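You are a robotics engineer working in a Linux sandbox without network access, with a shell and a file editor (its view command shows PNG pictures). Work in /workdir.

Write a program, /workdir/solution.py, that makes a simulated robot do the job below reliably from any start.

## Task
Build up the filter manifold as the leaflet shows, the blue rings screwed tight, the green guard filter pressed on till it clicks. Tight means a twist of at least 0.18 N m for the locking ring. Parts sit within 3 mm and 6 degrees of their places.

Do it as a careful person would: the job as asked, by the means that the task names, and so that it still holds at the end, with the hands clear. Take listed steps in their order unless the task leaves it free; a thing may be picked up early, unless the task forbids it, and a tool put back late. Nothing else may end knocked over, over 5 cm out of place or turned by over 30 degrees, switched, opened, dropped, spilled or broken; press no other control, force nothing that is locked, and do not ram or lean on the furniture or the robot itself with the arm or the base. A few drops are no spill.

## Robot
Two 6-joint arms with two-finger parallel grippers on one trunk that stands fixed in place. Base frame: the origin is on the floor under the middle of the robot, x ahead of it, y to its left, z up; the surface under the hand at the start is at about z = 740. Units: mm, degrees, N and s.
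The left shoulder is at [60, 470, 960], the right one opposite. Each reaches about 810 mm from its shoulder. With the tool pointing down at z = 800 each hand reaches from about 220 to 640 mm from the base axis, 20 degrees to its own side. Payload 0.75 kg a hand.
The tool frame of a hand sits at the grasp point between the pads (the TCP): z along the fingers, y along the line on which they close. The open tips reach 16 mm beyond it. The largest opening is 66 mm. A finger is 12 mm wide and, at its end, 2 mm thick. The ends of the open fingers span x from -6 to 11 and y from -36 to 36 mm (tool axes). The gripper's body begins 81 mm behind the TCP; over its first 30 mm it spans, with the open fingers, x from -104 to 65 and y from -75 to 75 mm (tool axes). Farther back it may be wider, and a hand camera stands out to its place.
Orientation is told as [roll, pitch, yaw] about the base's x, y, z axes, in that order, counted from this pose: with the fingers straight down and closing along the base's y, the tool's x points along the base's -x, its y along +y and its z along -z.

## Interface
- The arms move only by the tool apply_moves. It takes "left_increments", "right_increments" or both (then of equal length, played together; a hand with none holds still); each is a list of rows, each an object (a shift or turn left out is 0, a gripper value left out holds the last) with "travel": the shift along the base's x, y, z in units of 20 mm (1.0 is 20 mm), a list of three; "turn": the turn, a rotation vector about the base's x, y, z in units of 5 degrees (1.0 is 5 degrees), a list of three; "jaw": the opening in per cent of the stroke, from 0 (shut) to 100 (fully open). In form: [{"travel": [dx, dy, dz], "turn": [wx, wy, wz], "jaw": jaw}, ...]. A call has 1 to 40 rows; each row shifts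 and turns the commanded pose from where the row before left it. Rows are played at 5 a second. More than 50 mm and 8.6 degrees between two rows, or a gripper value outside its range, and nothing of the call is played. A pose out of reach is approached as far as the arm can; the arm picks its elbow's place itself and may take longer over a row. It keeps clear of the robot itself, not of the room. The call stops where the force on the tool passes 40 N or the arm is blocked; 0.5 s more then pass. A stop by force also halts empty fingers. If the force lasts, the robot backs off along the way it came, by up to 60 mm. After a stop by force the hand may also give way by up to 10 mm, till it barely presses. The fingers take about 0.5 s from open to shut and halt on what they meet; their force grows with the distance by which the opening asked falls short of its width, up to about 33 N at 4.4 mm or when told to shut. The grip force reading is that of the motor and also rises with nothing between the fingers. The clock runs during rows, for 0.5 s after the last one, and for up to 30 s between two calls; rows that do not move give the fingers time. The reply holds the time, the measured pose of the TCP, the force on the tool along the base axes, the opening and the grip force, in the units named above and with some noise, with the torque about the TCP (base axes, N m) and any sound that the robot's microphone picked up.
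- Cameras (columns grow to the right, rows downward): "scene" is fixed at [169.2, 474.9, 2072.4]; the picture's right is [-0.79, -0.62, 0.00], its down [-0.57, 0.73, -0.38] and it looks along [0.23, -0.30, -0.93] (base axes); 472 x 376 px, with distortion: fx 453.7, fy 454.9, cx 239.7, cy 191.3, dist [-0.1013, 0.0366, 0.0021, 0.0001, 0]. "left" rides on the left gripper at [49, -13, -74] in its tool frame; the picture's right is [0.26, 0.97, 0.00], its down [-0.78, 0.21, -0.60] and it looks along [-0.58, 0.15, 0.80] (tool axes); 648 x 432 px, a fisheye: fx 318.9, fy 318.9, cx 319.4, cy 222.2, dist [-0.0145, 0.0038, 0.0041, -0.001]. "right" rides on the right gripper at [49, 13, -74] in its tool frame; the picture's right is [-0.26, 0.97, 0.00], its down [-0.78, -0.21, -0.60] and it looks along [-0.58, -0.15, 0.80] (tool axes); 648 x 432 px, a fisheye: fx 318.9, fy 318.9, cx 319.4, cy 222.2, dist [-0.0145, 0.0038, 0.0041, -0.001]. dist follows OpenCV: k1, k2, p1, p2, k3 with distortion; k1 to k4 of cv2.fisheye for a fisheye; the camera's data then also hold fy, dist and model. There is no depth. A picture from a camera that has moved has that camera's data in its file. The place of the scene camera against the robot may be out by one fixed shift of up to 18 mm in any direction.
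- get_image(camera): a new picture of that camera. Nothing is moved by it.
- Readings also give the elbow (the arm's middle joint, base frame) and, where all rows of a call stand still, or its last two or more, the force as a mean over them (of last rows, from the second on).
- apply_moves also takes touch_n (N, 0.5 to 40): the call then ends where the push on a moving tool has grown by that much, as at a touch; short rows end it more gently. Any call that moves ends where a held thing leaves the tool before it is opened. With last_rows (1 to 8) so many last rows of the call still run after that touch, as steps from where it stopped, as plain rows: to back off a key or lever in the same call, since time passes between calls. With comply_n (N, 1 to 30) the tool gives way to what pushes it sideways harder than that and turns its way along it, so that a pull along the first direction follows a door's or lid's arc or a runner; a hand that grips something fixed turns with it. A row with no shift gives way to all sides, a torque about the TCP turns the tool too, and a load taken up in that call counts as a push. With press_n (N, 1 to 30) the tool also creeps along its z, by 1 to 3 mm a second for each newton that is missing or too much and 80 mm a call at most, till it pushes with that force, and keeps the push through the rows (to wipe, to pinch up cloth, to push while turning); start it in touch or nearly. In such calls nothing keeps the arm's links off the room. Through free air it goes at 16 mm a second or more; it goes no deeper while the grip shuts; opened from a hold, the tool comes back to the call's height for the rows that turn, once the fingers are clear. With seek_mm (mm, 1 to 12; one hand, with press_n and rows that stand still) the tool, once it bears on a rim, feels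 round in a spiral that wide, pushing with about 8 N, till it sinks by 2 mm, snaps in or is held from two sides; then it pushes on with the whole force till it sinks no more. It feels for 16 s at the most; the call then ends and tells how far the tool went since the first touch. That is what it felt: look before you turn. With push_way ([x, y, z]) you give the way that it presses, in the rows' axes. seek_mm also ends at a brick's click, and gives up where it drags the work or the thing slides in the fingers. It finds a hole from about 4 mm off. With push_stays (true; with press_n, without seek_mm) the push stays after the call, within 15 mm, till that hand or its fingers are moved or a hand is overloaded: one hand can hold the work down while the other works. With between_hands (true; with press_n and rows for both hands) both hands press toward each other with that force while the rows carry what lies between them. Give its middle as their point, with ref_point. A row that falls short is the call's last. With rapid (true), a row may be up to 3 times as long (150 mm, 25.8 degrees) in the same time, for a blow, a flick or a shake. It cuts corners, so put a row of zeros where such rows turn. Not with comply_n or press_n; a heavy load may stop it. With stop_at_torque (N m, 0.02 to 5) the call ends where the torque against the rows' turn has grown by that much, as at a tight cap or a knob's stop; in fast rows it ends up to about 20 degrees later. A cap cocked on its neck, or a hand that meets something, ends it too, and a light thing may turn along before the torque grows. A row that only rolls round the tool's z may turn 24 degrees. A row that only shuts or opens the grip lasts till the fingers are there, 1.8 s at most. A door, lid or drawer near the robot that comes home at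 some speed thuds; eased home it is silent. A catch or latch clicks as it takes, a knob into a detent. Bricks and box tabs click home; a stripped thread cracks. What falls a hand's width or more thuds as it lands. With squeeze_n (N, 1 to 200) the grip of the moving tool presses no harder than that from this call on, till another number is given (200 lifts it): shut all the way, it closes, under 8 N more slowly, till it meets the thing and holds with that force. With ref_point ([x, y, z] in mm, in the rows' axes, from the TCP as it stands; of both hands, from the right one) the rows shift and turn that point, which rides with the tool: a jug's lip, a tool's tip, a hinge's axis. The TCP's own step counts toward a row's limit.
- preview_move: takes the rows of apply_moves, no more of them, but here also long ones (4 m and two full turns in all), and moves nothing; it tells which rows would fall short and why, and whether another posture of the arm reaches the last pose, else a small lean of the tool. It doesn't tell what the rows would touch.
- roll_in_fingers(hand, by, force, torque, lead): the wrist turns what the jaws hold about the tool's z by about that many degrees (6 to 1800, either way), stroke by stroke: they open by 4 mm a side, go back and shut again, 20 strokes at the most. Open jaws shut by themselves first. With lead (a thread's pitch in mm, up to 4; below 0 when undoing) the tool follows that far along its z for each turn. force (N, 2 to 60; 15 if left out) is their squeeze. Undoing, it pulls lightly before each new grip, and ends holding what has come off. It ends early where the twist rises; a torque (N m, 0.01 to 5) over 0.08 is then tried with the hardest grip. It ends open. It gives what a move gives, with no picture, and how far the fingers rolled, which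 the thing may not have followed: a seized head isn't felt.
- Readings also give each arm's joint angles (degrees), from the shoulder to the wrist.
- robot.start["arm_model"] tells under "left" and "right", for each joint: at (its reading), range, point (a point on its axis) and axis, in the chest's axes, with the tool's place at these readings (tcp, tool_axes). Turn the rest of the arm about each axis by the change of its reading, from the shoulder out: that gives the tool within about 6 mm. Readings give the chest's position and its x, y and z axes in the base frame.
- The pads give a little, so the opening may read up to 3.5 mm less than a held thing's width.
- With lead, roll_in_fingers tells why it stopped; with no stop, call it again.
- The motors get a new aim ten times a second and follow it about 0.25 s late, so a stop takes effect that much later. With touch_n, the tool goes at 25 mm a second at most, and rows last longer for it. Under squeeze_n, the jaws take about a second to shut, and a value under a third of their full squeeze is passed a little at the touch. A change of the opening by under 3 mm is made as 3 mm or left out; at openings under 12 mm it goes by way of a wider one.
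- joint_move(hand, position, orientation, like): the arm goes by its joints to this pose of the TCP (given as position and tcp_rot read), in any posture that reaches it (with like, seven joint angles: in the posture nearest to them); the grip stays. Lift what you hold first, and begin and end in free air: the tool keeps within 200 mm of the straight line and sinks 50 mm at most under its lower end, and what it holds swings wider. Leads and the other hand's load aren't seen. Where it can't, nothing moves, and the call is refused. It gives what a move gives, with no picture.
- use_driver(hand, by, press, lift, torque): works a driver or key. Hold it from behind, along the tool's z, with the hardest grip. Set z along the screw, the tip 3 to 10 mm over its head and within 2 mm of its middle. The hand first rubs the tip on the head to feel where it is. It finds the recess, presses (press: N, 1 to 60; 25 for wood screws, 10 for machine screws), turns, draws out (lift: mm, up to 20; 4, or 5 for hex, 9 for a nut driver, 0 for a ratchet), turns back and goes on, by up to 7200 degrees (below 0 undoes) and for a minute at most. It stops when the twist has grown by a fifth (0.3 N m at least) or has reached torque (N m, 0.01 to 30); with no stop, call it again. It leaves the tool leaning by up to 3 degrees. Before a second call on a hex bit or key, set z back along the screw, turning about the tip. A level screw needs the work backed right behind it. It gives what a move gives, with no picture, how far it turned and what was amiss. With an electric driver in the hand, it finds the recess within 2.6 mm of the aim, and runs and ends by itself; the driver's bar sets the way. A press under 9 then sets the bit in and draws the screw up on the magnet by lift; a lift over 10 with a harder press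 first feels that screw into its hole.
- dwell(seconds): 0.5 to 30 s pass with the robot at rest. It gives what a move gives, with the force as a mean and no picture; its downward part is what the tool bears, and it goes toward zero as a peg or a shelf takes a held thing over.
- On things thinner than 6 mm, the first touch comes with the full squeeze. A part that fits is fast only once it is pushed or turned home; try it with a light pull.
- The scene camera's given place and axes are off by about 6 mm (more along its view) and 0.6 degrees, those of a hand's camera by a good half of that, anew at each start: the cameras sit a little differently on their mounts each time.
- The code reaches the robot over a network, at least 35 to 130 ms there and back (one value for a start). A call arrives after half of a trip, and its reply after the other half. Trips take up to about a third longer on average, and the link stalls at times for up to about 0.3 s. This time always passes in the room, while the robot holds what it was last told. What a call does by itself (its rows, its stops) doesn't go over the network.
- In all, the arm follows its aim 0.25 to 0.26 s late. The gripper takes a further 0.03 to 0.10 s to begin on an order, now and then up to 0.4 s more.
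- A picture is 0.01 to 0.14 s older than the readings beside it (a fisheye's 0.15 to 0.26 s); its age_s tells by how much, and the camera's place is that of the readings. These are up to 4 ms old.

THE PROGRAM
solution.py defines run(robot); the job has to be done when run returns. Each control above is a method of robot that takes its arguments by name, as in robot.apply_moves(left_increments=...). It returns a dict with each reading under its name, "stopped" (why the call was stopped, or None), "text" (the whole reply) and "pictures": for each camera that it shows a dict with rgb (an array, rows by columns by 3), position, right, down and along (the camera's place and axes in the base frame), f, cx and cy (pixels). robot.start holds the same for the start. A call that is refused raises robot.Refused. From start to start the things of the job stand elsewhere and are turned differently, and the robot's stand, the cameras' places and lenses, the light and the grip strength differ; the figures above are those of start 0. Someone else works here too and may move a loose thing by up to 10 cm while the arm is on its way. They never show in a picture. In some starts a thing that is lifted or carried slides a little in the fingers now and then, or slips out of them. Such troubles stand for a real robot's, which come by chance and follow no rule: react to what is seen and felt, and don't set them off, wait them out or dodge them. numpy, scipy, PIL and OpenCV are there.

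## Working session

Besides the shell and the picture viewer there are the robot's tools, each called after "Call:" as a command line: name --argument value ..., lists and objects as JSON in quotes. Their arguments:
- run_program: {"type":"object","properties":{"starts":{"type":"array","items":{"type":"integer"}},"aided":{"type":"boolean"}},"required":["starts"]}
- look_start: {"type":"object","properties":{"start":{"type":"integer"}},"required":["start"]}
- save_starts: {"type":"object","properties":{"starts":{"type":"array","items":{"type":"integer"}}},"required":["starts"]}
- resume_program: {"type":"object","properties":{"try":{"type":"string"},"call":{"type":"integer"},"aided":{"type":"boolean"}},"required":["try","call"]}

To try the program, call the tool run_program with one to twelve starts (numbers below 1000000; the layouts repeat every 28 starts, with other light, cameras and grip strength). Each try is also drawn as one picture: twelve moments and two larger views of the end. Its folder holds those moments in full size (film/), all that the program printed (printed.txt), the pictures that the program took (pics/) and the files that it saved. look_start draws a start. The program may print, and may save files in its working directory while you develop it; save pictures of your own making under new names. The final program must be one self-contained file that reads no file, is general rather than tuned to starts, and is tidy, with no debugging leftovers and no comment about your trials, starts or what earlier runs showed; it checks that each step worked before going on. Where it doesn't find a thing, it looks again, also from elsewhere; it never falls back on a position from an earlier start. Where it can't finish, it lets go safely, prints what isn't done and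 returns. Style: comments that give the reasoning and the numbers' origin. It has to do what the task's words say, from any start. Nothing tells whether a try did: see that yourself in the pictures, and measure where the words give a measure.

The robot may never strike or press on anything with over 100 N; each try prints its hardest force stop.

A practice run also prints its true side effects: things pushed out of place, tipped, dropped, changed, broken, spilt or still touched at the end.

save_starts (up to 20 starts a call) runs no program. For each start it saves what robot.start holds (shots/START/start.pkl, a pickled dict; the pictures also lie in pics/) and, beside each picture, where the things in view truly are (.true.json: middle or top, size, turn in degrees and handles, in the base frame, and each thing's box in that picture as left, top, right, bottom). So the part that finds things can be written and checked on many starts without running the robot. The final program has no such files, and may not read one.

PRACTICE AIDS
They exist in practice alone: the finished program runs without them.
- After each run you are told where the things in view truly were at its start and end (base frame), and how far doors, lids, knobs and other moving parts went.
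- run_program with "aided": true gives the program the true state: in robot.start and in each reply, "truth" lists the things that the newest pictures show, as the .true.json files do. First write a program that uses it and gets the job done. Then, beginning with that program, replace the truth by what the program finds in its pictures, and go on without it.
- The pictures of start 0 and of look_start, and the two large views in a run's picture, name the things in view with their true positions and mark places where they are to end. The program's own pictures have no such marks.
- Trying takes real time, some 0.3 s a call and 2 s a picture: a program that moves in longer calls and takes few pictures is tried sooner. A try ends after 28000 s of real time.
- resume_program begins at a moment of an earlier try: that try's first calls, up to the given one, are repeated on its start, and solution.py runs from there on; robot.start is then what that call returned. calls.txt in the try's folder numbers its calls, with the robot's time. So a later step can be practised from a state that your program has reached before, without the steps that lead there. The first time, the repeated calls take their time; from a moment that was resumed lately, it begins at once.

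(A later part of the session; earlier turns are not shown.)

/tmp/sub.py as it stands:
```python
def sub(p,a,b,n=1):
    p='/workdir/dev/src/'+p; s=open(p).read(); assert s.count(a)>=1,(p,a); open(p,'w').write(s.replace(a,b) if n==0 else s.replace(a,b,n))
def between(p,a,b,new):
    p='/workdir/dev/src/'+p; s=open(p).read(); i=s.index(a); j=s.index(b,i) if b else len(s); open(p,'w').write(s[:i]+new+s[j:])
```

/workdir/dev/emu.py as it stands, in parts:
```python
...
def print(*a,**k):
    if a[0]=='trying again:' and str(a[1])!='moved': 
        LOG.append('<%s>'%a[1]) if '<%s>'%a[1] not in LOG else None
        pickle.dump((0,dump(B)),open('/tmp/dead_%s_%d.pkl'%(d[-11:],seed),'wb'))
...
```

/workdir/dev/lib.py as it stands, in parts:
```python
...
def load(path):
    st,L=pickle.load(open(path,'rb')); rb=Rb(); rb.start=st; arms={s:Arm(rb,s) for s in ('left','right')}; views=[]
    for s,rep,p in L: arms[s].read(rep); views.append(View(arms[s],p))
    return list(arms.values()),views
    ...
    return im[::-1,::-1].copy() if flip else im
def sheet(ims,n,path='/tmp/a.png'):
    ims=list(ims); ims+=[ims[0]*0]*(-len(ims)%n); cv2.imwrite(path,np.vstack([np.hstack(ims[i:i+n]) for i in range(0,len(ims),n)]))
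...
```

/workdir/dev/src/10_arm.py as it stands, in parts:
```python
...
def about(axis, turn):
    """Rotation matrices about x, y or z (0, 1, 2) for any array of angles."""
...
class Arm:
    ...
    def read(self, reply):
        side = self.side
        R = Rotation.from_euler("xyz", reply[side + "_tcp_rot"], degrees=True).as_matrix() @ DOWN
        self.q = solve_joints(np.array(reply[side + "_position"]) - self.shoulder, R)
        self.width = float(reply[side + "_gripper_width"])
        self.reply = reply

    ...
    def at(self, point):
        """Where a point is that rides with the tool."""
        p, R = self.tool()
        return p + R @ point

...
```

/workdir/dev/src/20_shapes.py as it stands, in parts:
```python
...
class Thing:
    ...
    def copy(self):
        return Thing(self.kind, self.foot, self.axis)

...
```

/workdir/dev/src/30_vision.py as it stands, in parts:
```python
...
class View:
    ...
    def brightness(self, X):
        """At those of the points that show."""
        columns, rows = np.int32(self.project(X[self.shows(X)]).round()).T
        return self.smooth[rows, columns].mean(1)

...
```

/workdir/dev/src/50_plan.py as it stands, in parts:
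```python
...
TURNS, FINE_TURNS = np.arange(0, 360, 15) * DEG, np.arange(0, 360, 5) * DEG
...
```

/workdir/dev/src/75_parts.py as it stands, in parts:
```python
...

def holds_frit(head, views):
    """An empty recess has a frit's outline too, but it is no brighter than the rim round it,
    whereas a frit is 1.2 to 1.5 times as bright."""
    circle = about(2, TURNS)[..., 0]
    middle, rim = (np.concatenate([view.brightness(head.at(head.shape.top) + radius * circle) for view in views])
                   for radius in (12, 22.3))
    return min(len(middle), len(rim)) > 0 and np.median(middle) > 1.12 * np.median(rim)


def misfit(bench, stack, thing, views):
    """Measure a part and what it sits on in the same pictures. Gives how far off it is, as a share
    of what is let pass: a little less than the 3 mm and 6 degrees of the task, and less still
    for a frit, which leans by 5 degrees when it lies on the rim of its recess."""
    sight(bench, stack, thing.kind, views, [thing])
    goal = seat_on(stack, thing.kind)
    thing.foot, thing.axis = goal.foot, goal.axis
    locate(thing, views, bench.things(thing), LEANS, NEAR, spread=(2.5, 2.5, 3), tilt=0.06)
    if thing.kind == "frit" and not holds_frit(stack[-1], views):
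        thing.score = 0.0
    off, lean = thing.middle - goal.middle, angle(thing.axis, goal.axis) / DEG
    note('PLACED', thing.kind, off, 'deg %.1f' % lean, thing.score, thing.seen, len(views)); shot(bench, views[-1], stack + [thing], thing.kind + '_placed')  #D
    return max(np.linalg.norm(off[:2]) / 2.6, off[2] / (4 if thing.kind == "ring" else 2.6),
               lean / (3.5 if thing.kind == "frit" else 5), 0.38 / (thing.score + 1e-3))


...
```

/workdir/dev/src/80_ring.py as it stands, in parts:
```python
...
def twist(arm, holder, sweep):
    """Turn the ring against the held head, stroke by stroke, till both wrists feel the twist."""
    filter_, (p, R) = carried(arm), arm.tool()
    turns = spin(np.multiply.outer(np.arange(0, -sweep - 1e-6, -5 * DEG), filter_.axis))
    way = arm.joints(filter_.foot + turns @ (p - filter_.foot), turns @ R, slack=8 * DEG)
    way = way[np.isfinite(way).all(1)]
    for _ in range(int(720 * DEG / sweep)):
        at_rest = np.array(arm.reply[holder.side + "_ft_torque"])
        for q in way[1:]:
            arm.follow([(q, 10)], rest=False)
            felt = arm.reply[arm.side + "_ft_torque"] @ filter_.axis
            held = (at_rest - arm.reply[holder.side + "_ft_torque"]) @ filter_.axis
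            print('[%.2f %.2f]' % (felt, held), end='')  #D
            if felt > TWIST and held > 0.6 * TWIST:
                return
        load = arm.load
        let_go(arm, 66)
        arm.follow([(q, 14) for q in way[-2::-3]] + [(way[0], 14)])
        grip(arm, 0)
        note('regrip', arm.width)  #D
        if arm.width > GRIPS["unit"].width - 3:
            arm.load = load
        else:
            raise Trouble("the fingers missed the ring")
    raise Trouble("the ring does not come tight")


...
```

```bash
cd /workdir/dev; cat > /tmp/fa.py <<'E'
exec(open('/workdir/dev/lib.py').read())
R=pickle.load(open('/tmp/fr.pkl','rb'))
print(len(R), R[0].keys() if isinstance(R[0],dict) else [type(x) for x in R[0]])
r=R[0]
for k,v in (r.items() if isinstance(r,dict) else enumerate(r)): print(k, getattr(v,'shape',v))
E
python3 /tmp/fa.py; ls /tmp/*.py | head -80
```

```text
222 dict_keys(['run', 'n', 'c', 'stack', 'known', 'mid', 'rim', 'sc', 'ang', 'im'])
run 043_start57
n 223
c mount
stack 1
known 2
mid (24, 3)
rim (24, 3)
sc ()
ang ()
im (108, 108, 3)
/tmp/a.py
/tmp/e1.py
/tmp/f.py
/tmp/fa.py
/tmp/h2.py
/tmp/h3.py
/tmp/h4.py
/tmp/h5.py
/tmp/hh.py
/tmp/i1.py
/tmp/i10.py
/tmp/i2.py
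/tmp/i3.py
/tmp/i4.py
/tmp/i5.py
/tmp/i6.py
/tmp/i7.py
/tmp/i8.py
/tmp/i9.py
/tmp/insp.py
/tmp/m.py
/tmp/o.py
/tmp/o2.py
/tmp/p.py
/tmp/prep.py
/tmp/q.py
/tmp/sub.py
/tmp/t.py
/tmp/t1.py
/tmp/t2.py
/tmp/t3.py
/tmp/t4.py
/tmp/t5.py
/tmp/t6.py
/tmp/t7.py
/tmp/t8.py
/tmp/t9.py
/tmp/v.py
/tmp/x.py
/tmp/x0.py
```

```bash
cd /workdir/dev; cat > /tmp/fa.py <<'E'
exec(open('/workdir/dev/lib.py').read())
R=pickle.load(open('/tmp/fr.pkl','rb'))
ims=[]
for i,r in enumerate(R):
    m,k=np.median(r['mid'],0),np.median(r['rim'],0)
    r['ratio']=m.mean()/k.mean(); r['chroma']=np.log(m[0]/m[2])-np.log(k[0]/k[2])
    im=r['im'].copy(); 
    cv2.putText(im,'%d k%d'%(i,r['known']),(1,10),0,.35,(0,0,255),1)
    cv2.putText(im,'%.2f %.2f'%(r['ratio'],r['chroma']),(1,104),0,.35,(0,0,255),1)
    ims.append(im)
sheet(ims[:112],14,'/tmp/a.png'); sheet(ims[112:],14,'/tmp/b.png')
E
python3 /tmp/fa.py
```

```text
(no output)
```

View /tmp/a.png

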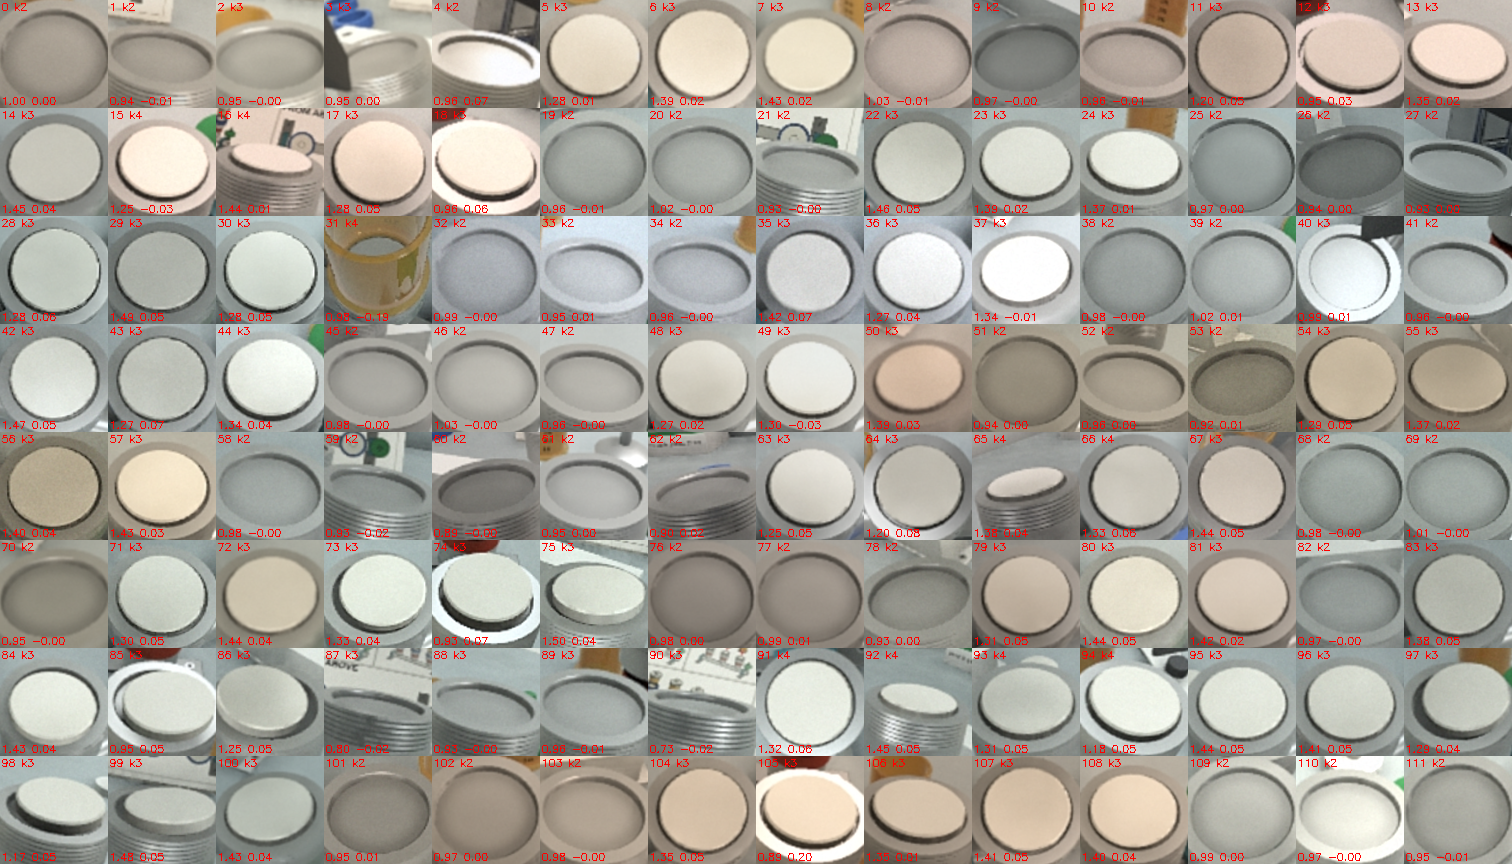

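View /tmp/b.png

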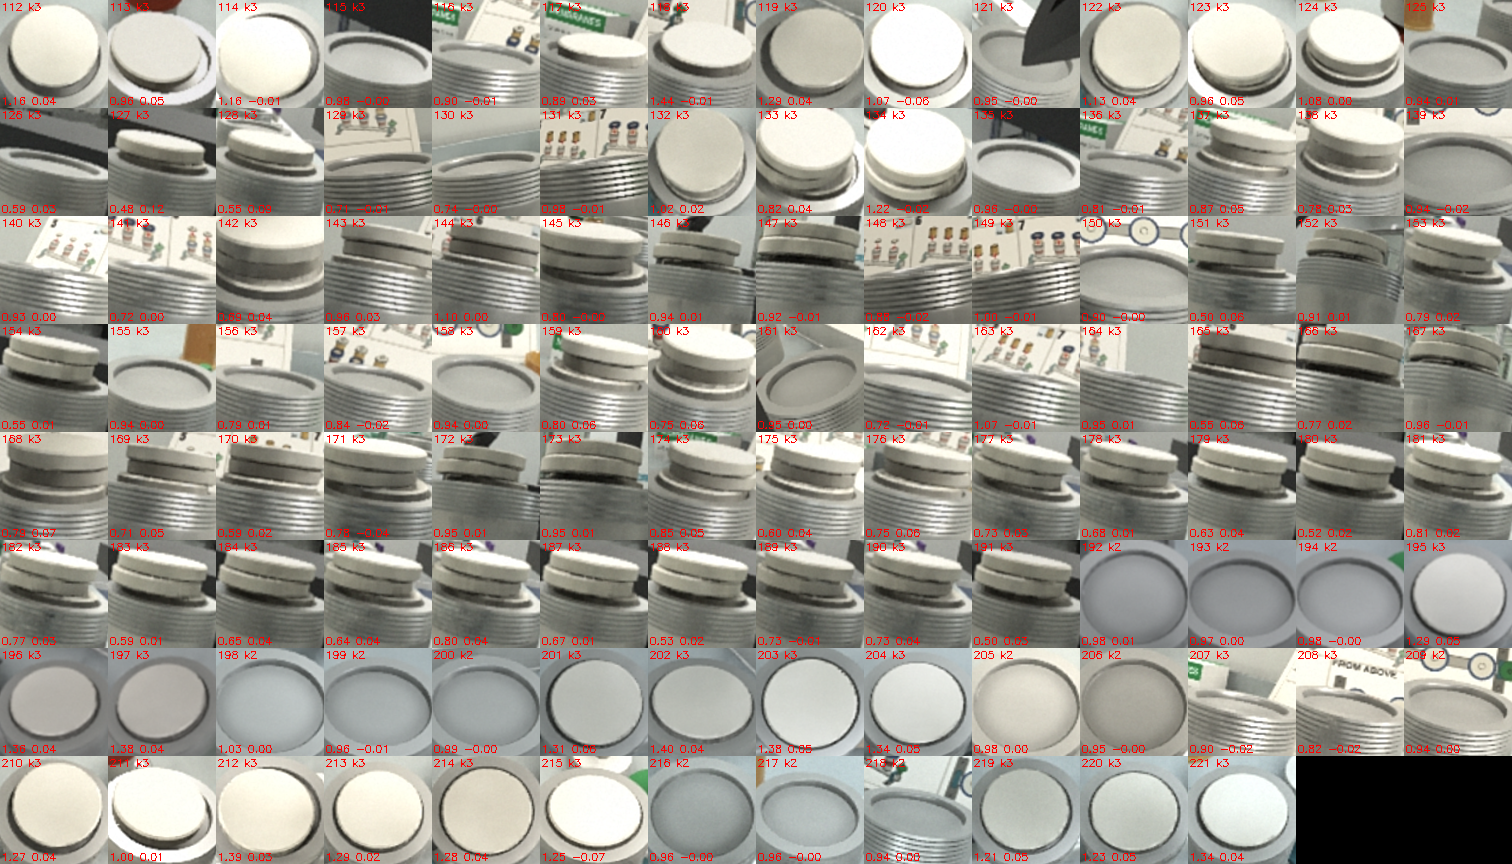

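```bash
cd /workdir/dev; cat > /tmp/x.py <<'E'
exec(open('/tmp/sub.py').read())
between('75_parts.py','def holds_frit(head, views):','def misfit(','''def shows_frit(head, view):
    """An empty recess has a frit's outline too, but it is no brighter than the rim round it,
    whereas a frit is 1.2 to 1.5 times as bright, unless a lamp glares on the rim."""
    circle = about(2, TURNS)[..., 0]
    middle, rim = (view.brightness(head.at(head.shape.top) + radius * circle) for radius in (12, 22.3))
    return min(len(middle), len(rim)) > 8 and np.median(middle) > 1.12 * np.median(rim)


''')
sub('75_parts.py','not holds_frit(stack[-1], views):','not any(shows_frit(stack[-1], view) for view in views):')
E
cat /tmp/sub.py; python3 /tmp/x.py; grep -n "holds_frit\|shows_frit" src/*.py; sed -n '/^def shows_frit/,/^def judge/p' src/75_parts.py; cat src/60_bench.py src/77_moves.py
```

```text
def sub(p,a,b,n=1):
    p='/workdir/dev/src/'+p; s=open(p).read(); assert s.count(a)>=1,(p,a); open(p,'w').write(s.replace(a,b) if n==0 else s.replace(a,b,n))
def between(p,a,b,new):
    p='/workdir/dev/src/'+p; s=open(p).read(); i=s.index(a); j=s.index(b,i) if b else len(s); open(p,'w').write(s[:i]+new+s[j:])
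src/75_parts.py:218:def shows_frit(head, view):
src/75_parts.py:234:    if thing.kind == "frit" and not any(shows_frit(stack[-1], view) for view in views):
def shows_frit(head, view):
    """An empty recess has a frit's outline too, but it is no brighter than the rim round it,
    whereas a frit is 1.2 to 1.5 times as bright, unless a lamp glares on the rim."""
    circle = about(2, TURNS)[..., 0]
    middle, rim = (view.brightness(head.at(head.shape.top) + radius * circle) for radius in (12, 22.3))
    return min(len(middle), len(rim)) > 8 and np.median(middle) > 1.12 * np.median(rim)


def misfit(bench, stack, thing, views):
    """Measure a part and what it sits on in the same pictures. Gives how far off it is, as a share
    of what is let pass: a little less than the 3 mm and 6 degrees of the task, and less still
    for a frit, which leans by 5 degrees when it lies on the rim of its recess."""
    sight(bench, stack, thing.kind, views, [thing])
    goal = seat_on(stack, thing.kind)
    thing.foot, thing.axis = goal.foot, goal.axis
    locate(thing, views, bench.things(thing), LEANS, NEAR, spread=(2.5, 2.5, 3), tilt=0.06)
    if thing.kind == "frit" and not any(shows_frit(stack[-1], view) for view in views):
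        thing.score = 0.0
    off, lean = thing.middle - goal.middle, angle(thing.axis, goal.axis) / DEG
    note('PLACED', thing.kind, off, 'deg %.1f' % lean, thing.score, thing.seen, len(views)); shot(bench, views[-1], stack + [thing], thing.kind + '_placed')  #D
    return max(np.linalg.norm(off[:2]) / 2.6, off[2] / (4 if thing.kind == "ring" else 2.6),
               lean / (3.5 if thing.kind == "frit" else 5), 0.38 / (thing.score + 1e-3))


def judge(bench, stack, thing, views):
# ----------------------------------------------------------------------------- the bench

STEPS = ("guard", "bung", "head", "frit", "funnel", "ring", "lid")  # the leaflet's order
COUNTS = {kind: 1 if kind == "guard" else 3 for kind in STEPS}
UNIT = ("head", "frit", "funnel", "ring")

# What each part is put on, and how far its foot then lies above that one's foot (mm, measured in
# pictures of fitted parts; the ring before it is turned).
Seat = collections.namedtuple("Seat", "on rise")
SEATS = {"guard": Seat("nipple", 46.4), "bung": Seat("cup", 46.0), "head": Seat("bung", -2.0),
         "frit": Seat("head", 62.5), "funnel": Seat("frit", 3.5), "ring": Seat("funnel", -3.2),
         "unit": Seat("bung", -2.0), "lid": Seat("unit", 120.0)}


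def footing(stack, kind):
    """What a part is centred on: a funnel on the head, as the frit between them has play."""
    return stack[-2] if kind == "funnel" else stack[-1]


def seat_on(stack, kind):
    """The part as it is to sit on the stack."""
    base = footing(stack, kind)
    return Thing(kind, base.at(SEATS[kind].rise + SEATS["frit"].rise * (kind == "funnel")), base.axis)


# Poses of the left hand (the right one mirrors them) for the first look round: x, y, z, and
# heading, tilt and roll in degrees. They cover the arm's side, high enough for an arm that is
# not yet calibrated, and differ enough to tell the errors of its joints apart.
SURVEY = [(280, 430, 980, 0, -8, 0), (440, 440, 980, 0, 0, 0), (590, 410, 980, -10, 12, 0),
          (560, 140, 970, -20, 22, 0), (430, 130, 970, -25, 0, 0), (280, 130, 980, -15, -8, 0),
          (430, 290, 940, -95, 15, 0), (470, 130, 920, -42, 42, 0), (470, 150, 950, -40, 22, -70),
          (400, 260, 940, 45, 15, 0)]
REST = (250, 500, 1040, 0, 0, 0)  # out of the other arm's way and sight


def posture(arm, x, y, z, heading, tilt, roll):
    R = about(2, arm.sign * heading * DEG) @ about(1, -tilt * DEG) @ DOWN @ about(2, arm.sign * roll * DEG)
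    return arm.joints(np.array([x, arm.sign * y, z], float), R)


class Bench:
    """What is known of the work place, and the looking that keeps it up to date."""

    def __init__(self, robot):
        self.robot = robot
        self.arms = left, right = Arm(robot, "left"), Arm(robot, "right")
        left.other, right.other = right, left
        self.solids, self.walls = [], [Block(corners) for corners in ROBOT]
        self.stacks, self.loose = [], []  # each stack: its cup or nipple, then what sits on it
        self.doubtful = []  # likenesses of parts that were too faint to be sure of
        self.units = 0  # how many rings have been screwed on
        self.unchecked = []  # stacks that may have been disturbed
        self.lost = []  # the kinds that the last hunt left missing
        self.origin, self.frame = None, None
        self.scene = None  # where a part was last handled
        self.working = None  # the arm that is away from its rest

    def things(self, *but):
        """Everything on the bench that can hide something."""
        return [thing for thing in self.solids + self.loose + sum(self.stacks, []) if thing not in but]

    def obstacles(self, *but):
        return self.things(*but) + self.walls

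    def missing(self):
        """The kinds of which a part's place isn't known."""
        parts = self.loose + sum(self.stacks, []) + [arm.load for arm in self.arms if arm.load]
        known = collections.Counter(thing.kind for thing in parts)
        known.update(UNIT * self.units)
        return [kind for kind, count in {**COUNTS, "unit": self.units}.items() if known[kind] < count]

    def under(self, thing):
        """The stacks on which a loose thing lies: none, as a rule."""
        return [stack for stack in self.stacks if thing.middle[2] > TABLE + 52
                and np.linalg.norm((thing.middle - stack[0].foot)[:2]) < 30]

    def around(self, thing):
        """The obstacles to a hand that takes this thing. What it lies on may be touched."""
        return self.obstacles(thing, *sum(self.under(thing), [])[-1:])

    def wanting(self, kind, but=None):
        """The stacks that are ready for this kind and have nothing else lying on them."""
        taken = sum((self.under(thing) for thing in self.loose if thing is not but), [])
        return [stack for stack in self.stacks if stack[-1].kind == SEATS[kind].on and stack not in taken]

    def doubt(self, thing):
        """A part was not seen where it should be: a loose one is then missing, a stack needs a look."""
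        self.loose = [other for other in self.loose if other is not thing]
        self.unchecked += [stack for stack in self.stacks if thing in stack]

    def cells(self):
        grid = box(np.arange(BENCH_X[0] + 30, 370, CELL), np.arange(BENCH_Y[0] + 30, BENCH_Y[1], CELL), [20])
        return self.origin + grid @ self.frame.T

    def look(self, arm):
        return View(arm, self.robot.get_image(camera=arm.side)["pictures"][arm.side])

    def travel(self, arm, goal, jaw=None):
        """Take the arm to these joints round everything known, the other arm resting meanwhile."""
        if self.working not in (arm, None):
            self.rest()
        self.working = arm
        load = None if arm.load is None else arm.load.skin
        way = route(arm, goal, max(arm.width, jaw or 0), self.obstacles(), load)
        arm.follow([(q, 40) for q in way], jaw)

    def rest(self):
        if self.working is not None:
            self.travel(self.working, posture(self.working, *REST), jaw=66)
            self.working = None

    def view_from(self, point, distance, shunned=(), arms=None):
        """A picture of the point by the arm that gets it best, from another side than those shunned."""
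        offers = [(*vantage(arm, point, distance, self.obstacles(), [view.eye for view in shunned]), arm)
                  for arm in arms or self.arms]
        cost, q, arm = min(offers, key=lambda offer: offer[0] + 2 * (offer[2] is not self.working))
        if not np.isfinite(cost):
            raise Unseen("no pose shows that place")
        self.travel(arm, q, jaw=66)
        return self.look(arm)

    def survey(self):
        """Look round with both hands; calibrate the arms; find the fixtures and the parts."""
        views, (left, right) = [], self.arms
        right.follow([(posture(right, *REST), 45)])
        for arm in self.arms:
            for pose in SURVEY:
                arm.follow([(posture(arm, *pose), 45)])
                views.append(self.look(arm))
            place_camera(arm, views[-len(SURVEY):])
            if arm is left:
                arm.follow([(posture(arm, *REST), 45)])
        self.working = right
        self.understand(views)
        for arm, y in ((right, -130), (right, -20), (left, 20), (left, 130)):
            views.append(self.view_from(self.origin + self.frame @ (0, y, 60), 190, views[20:][-1:], [arm]))
        self.calibrate(views, common_spots(views))
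        self.doubtful = []
        self.search(views, self.cells())
        return views

    def understand(self, views):
        pairs = common_spots(views)
        calibrate_roughly(self.arms, views, pairs)
        seats = find_manifold(views, box(np.arange(300, 650, CELL), np.arange(-270, 400, CELL), [TABLE + 50]))
        if seats is None:
            raise Trouble("the manifold was not found")
        self.stacks = [[seat] for seat in seats]
        for seat in seats:
            refit(seat, views, seats, spread=(3, 3, 1), tilt=0.001)
        self.lay_out(views, pairs)
        self.search(views, self.cells(), thorough=False)
        self.calibrate(views, pairs)

    def lay_out(self, views, pairs):
        cups = np.array([stack[0].foot for stack in self.stacks[:3]])
        along = unit((cups[2] - cups[0]) * (1, 1, 0))
        self.origin, self.frame = np.r_[cups.mean(0)[:2], TABLE], np.array([np.cross(along, UP), along, UP]).T
        solids, walls = fixtures(self.origin, self.frame)
        for view in views:
            view.overlook([])
        self.solids = solids + [find_leaflet(views, pairs)]
        self.walls = walls + [Block(corners) for corners in ROBOT]

    def calibrate(self, views, pairs):
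        marks = [stack[0] for stack in self.stacks] + [
            thing for thing in self.loose
            if thing.kind != "head" and thing.axis[2] > 0.999 and abs(thing.foot[2] - TABLE) < 2]
        for mark in marks:
            mark.axis = UP
        calibrate_finely(views, pairs, marks, self.things())
        self.lay_out(views, pairs)
        for thing in self.loose:
            if thing not in marks:
                refit(thing, views, self.things(), spread=(3, 3, 3), tilt=0.1)

    def search(self, views, cells, thorough=True):
        """Look in these pictures and squares for the parts whose place isn't known.

        The likely poses are tried first: standing, then any rest, then leaning on something."""
        for stage, coloured in itertools.product(range(3 if thorough else 1), (True, False)):
            kinds, found = [kind for kind in self.missing() if (kind in COLOURS) == coloured], []
            if not kinds:
                continue
            for view in views:
                view.overlook(self.things())
            places = [] if coloured else busy_cells(cells, views)
            for kind in kinds:
                shape = SHAPES[kind]
                poses = shape.poses([[0], shape.rests[1:], np.radians([25, 120, 150])][stage])
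                poses += [(UP, shape.middle + RACK_FLOOR)] * (stage == 1)
                if coloured:
                    places = [place for place in blob_places(kind, views)
                              if np.linalg.norm(cells - place, axis=1).min() < CELL
                              and all(thing.gap(place) > 5 for thing in self.loose if thing.kind == kind)]
                found += candidates(kind, poses, places, views, 10, self.things())
                if kind == "frit" and stage == 0:  # on its post, or slid off that and leaning on it
                    posts = self.origin + box([FRIT_STAND], np.arange(-90, 91, CELL), [POST]) @ self.frame.T
                    poses = [(axis, height + 4) for axis, height in shape.poses([27 * DEG])]
                    found += candidates(kind, poses + [(UP, POST + shape.middle)], posts, views, 8)
            self.accept(found, views, tilt=0.1 if stage else 0.02)

    def accept(self, found, views, tilt, least=SURE):
        """Fit these guesses to the pictures and keep the good ones; the rest may be worth a closer look."""
        fitted = []
        for thing, seen_by in zip(found, views_of([thing.middle for thing in found], views, 6)):
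            options = dict(views=seen_by, others=self.things(), spread=(10, 10, 3), tilt=tilt)
            if fit(thing, **options) > 0.3:
                # A barrel looks alike from both ends: the rival with more edges beyond chance wins.
                rivals = [thing] if thing.kind == "frit" else [thing, thing.flipped()]
                fitted.append(max(rivals, key=lambda rival: (fit(rival, **options) - 0.35) * rival.seen))
        for thing in sorted(fitted, key=lambda thing: -thing.score):
            if thing.kind in self.missing() and not any(clash(thing, other) for other in self.things()):
                # One picture tells no distance: the likeness may lie beyond the bench.
                sure = thing.score > least and sum(fit(thing.copy(), [view], self.things(), reaches=(2,)) > 0.33
                                                   for view in views_of([thing.middle], views, 6)[0]) > 1
                (self.loose if sure else self.doubtful).append(thing)

    def review(self, views):
        """Forget the loose parts that these pictures show to be gone."""
        for thing, seen_by in zip(list(self.loose), views_of([thing.middle for thing in self.loose], views, 3)):
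            trial = thing.copy()
            if fit(trial, seen_by, self.things(thing), spread=(2, 2, 1), tilt=0.02) < 0.3 and trial.seen > 60:
                self.loose.remove(thing)

    def look_closer(self, least):
        doubts, self.doubtful = best_of([(thing.score, thing) for thing in self.doubtful
                                         if thing.kind in self.missing() and thing.score > 0.38], 4), []
        for _, thing in doubts:
            if thing.kind in self.missing() and not any(clash(thing, other) for other in self.things()):
                views = []
                for _ in range(3):
                    views += self.views_from([thing.middle], 170, views)
                self.accept([thing], views, 0.1, least)

    def views_from(self, points, distance, shunned=()):
        """Pictures of those of the points that an arm can get to see."""
        views = []
        for point in points:
            with contextlib.suppress(Unseen):
                views.append(self.view_from(point, distance, shunned))
        return views

    def hunt(self):
        """Look till every part's place is known: where a part was last handled, then all over the bench."""
        note('HUNT', self.missing())  #D
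        cells, views = self.cells(), []
        if self.scene is not None:
            centre = np.r_[self.scene[:2], TABLE + 20]
            for _ in range(3):
                views += self.views_from([centre], 270, views)
            self.doubtful = []
            self.review(views)
            self.search(views, cells[np.linalg.norm(cells - centre, axis=1) < 200])
        # The search goes up one side and down the other; each round looks from new sides.
        tour = self.origin + np.array([(x, y, 20) for i, y in enumerate(range(-500, 501, 167))
                                       for x in (-110, 60, 230)[::(-1) ** i]]) @ self.frame.T
        for least in (SURE - 0.04, SURE - 0.08):
            self.look_closer(least)
            if self.missing():
                views += self.views_from(tour, 270, views[-len(tour):])
                self.review(views)
                self.search(views, cells)
        self.look_closer(SURE - 0.1)
        self.lost = self.missing()
        note('hunted', self.missing())  #D
# ----------------------------------------------------------------------------- choosing moves

EASY = 12.0  # plain moves cost 1 to 8

# A part in a hand or on the bench, with what it costs the arm to take it, by slant and turn.
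Start = collections.namedtuple("Start", "arm thing costs")


def starts_of(bench, thing, obstacles=None):
    obstacles = obstacles or bench.around(thing)
    return [Start(arm, thing, grasp_costs(arm, thing, obstacles, turns=FINE_TURNS)) for arm in bench.arms]


def free_spots(bench, size, obstacles):
    """Places with room to leave a part, well in from the bench's edge: some between the arms, some
    on each one's side."""
    grid = box(np.arange(250, 620, 20), np.arange(-420, 421, 20), [TABLE + 40])
    grid = grid[(grid - bench.origin) @ bench.frame[:, 0] > BENCH_X[0] + size + 10]
    gaps = room(np.stack([grid, grid - UP * 36], 1), 0, obstacles, 90, floor=0)
    tall = room(grid[:, None] + UP * 110, 0, obstacles, 110, floor=0)
    merit = np.where(gaps > size + 6, np.minimum(gaps - size, 35) + 0.3 * tall, -np.inf)
    merit, spots = merit - 0.12 * np.abs(grid[:, 1]) - 0.05 * np.abs(grid[:, 0] - 330), []
    for low, high, count in ((-180, 180, 5), (140, 420, 2), (-420, -140, 2)):
        for _ in range(count):
            offered = np.where((grid[:, 1] >= low) & (grid[:, 1] <= high), merit, -np.inf)
            if np.isfinite(offered.max()):
                spots.append(grid[offered.argmax()] * (1, 1, 0) + UP * TABLE)
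                merit[np.linalg.norm((grid - spots[-1])[:, :2], axis=1) < 70] = -np.inf
    return spots


def seat_ends(bench, kind, stacks, obstacles):
    """(arm, stack, cost by slant) of fitting such a part on each stack.

    Below 0 a slant puts the camera over the part, which then hides its seat."""
    limit = np.where(np.abs(SLANTS) < GRIPS[kind].slant,
                     ((SLANTS - 8 * DEG) / np.where(SLANTS < 8 * DEG, 11 * DEG, 25 * DEG)) ** 2, np.inf)
    return [(arm, stack, limit + grasp_costs(arm, seat_on(stack, kind), obstacles,
                                             stack[-1].shape.top - SEATS[kind].rise + ABOVE).min(1))
            for stack in stacks for arm in bench.arms]


def best_move(starts, ends):
    """(cost, start, slant's index, end): a grasp keeps its slant, so that has to suit both ends."""
    return min(((total.min(), start, total.argmin(), end) for start in starts for arm, end, onward in ends
                if arm is start.arm for total in [start.costs.min(1) + onward]),
               key=lambda move: move[0], default=(np.inf,) * 4)


def plan_move(bench, starts, stacks, obstacles, direct=True):
    """The best next move that gets a part to one of the stacks: the start, the slant's index, and
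    the stack or a pose on the bench. Where no grasp suits both ends or no arm reaches both, the
    part is left on the bench between, once or more: first standing is tried, then lying."""
    kind, halts = starts[0].thing.kind, []
    shape, ends = SHAPES[kind], seat_ends(bench, kind, stacks, obstacles)
    skipped, hardship = 0 if direct else len(ends), min(start.costs.min() for start in starts)
    flat = [tilt for tilt in shape.safe_rests if np.sin(tilt) < 0.1][:1 if kind == "frit" else 2]
    for level, tilts in enumerate([flat, [tilt for tilt in shape.safe_rests if np.sin(tilt) > 0.1], [], [], []]):
        cost, start, slant, end = best_move(starts, ends[skipped:])
        if cost < hardship + EASY * (level + 1) or level == 4:
            break
        for spot, (axis, height) in itertools.product(free_spots(bench, shape.size, obstacles),
                                                      shape.poses(tilts, 30 * DEG)):
            pose = Thing.around(kind, spot + UP * height, axis)
            halts.append((pose, {arm: grasp_costs(arm, pose, obstacles).min(1) for arm in bench.arms}))
        onwards = [min((costs[arm] + onward).min() for arm, _, onward in ends) for _, costs in halts]
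        ends += [(arm, pose, costs[arm] + onward + 8) for (pose, costs), onward in zip(halts, onwards)
                 for arm in bench.arms if np.isfinite(onward)]
    if not np.isfinite(cost):
        raise Trouble("no hand can take a %s to its place" % kind)
    note('PLAN', kind, start[0].side, start[1].middle, 'slant %.0f' % (SLANTS[slant] / DEG), 'cost %.1f' % cost, 'level', level, *((end.middle, end.axis) if isinstance(end, Thing) else (end[0].foot,)))  #D
    return start, slant, end


def deliver(bench, arm, end):
    arm.load.tries += 1
    bench.scene = (end if isinstance(end, Thing) else end[0]).foot
    (put_down if isinstance(end, Thing) else mount)(bench, arm, end)


def move(bench, start, slant, end):
    arm, thing, costs = start
    bench.scene = thing.middle
    pick(bench, arm, thing, grasp_axes(thing.axis, SLANTS[slant], FINE_TURNS[costs[slant].argmin()]))
    deliver(bench, arm, end)


def fetch(bench, kind):
    """Move a loose part of this kind to its seat, or a step nearer to it."""
    stacks = bench.wanting(kind)
    starts = sum((starts_of(bench, thing) for thing in bench.loose if thing.kind == kind), [])
    cost, *direct = best_move(starts, seat_ends(bench, kind, stacks, bench.obstacles()))
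    if cost < EASY:
        note('PLAN', kind, direct[0].arm.side, direct[0].thing.middle, 'slant %.0f' % (SLANTS[direct[1]] / DEG), 'cost %.1f' % cost, direct[2][0].foot)  #D
        return move(bench, *direct)
    thing = min(starts, key=lambda start: start.costs.min()).thing
    move(bench, *plan_move(bench, [start for start in starts if start.thing is thing], stacks, bench.obstacles(thing)))


def built_up(bench, kind):
    """The stacks for this kind as they will be when it is due."""
    stacks = [[stack[0]] for stack in (bench.stacks[3:] if kind == "guard" else bench.stacks[:3])]
    for stack, name in itertools.product(stacks, STEPS[1:STEPS.index("head" if kind == "unit" else kind)]):
        stack.append(seat_on(stack, name))
        if name == "ring":
            stack[2:] = [Thing("unit", stack[2].foot)]
    return stacks


def take_off(bench, thing):
    """Take a part that lies askew on a stack: to be fitted anew if a seat is ready, else to the bench.
    A frit that is half in its recess gives the fingers too little to hold, and is slid in instead."""
    stacks, stack = bench.wanting(thing.kind, thing), bench.under(thing)[0]
    if thing.kind == "frit" and stack in stacks:
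        return slide_in(bench, stack, thing)
    move(bench, *plan_move(bench, starts_of(bench, thing), stacks or built_up(bench, thing.kind),
                           bench.obstacles(thing), direct=bool(stacks)))


def carry_on(bench, arm):
    """Find a way on for the part that a trouble has left in the fingers. It goes to the bench after
    three tries, for a new grasp, and if a stack has to be looked at first."""
    thing, stacks = arm.load, bench.wanting(arm.load.kind)
    likeness = (UP @ about(1, -SLANTS) @ DOWN) @ thing.axis
    start = Start(arm, thing, np.where(likeness == likeness.max(), 0, np.inf)[:, None])
    deliver(bench, arm, plan_move(bench, [start], stacks or built_up(bench, thing.kind), bench.obstacles(),
                                  direct=bool(stacks) and thing.tries < 3 and not bench.unchecked)[2])


def make_way(bench, thing, step):
    """Move a part that stands by the manifold away from it, if what is built there will shut it in."""
    thing.weigh_at = len(STEPS)
    stacks = built_up(bench, thing.kind)
    built = sum(stacks, []) + [seat_on(stack, thing.kind) for stack in stacks]
    built.append(seat_on(bench.stacks[3][:1], "guard"))
    if min(other.gap(thing.middle) for other in built) > 110:
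        return
    gone = [other for other in bench.loose if other.kind in STEPS[:STEPS.index(thing.kind)]]
    later = min(start.costs.min() for start in starts_of(bench, thing, bench.obstacles(thing, *gone) + built))
    starts = starts_of(bench, thing)
    now = min(start.costs.min() for start in starts)
    note('WAY', thing.kind, thing.middle, now, later)  #D
    if later > max(EASY, now + 5):
        move(bench, *plan_move(bench, starts, stacks, bench.obstacles(thing) + sum(stacks, []), direct=False))
    elif later > EASY:
        thing.weigh_at = step + 1  # it may come free when its neighbours have gone
```

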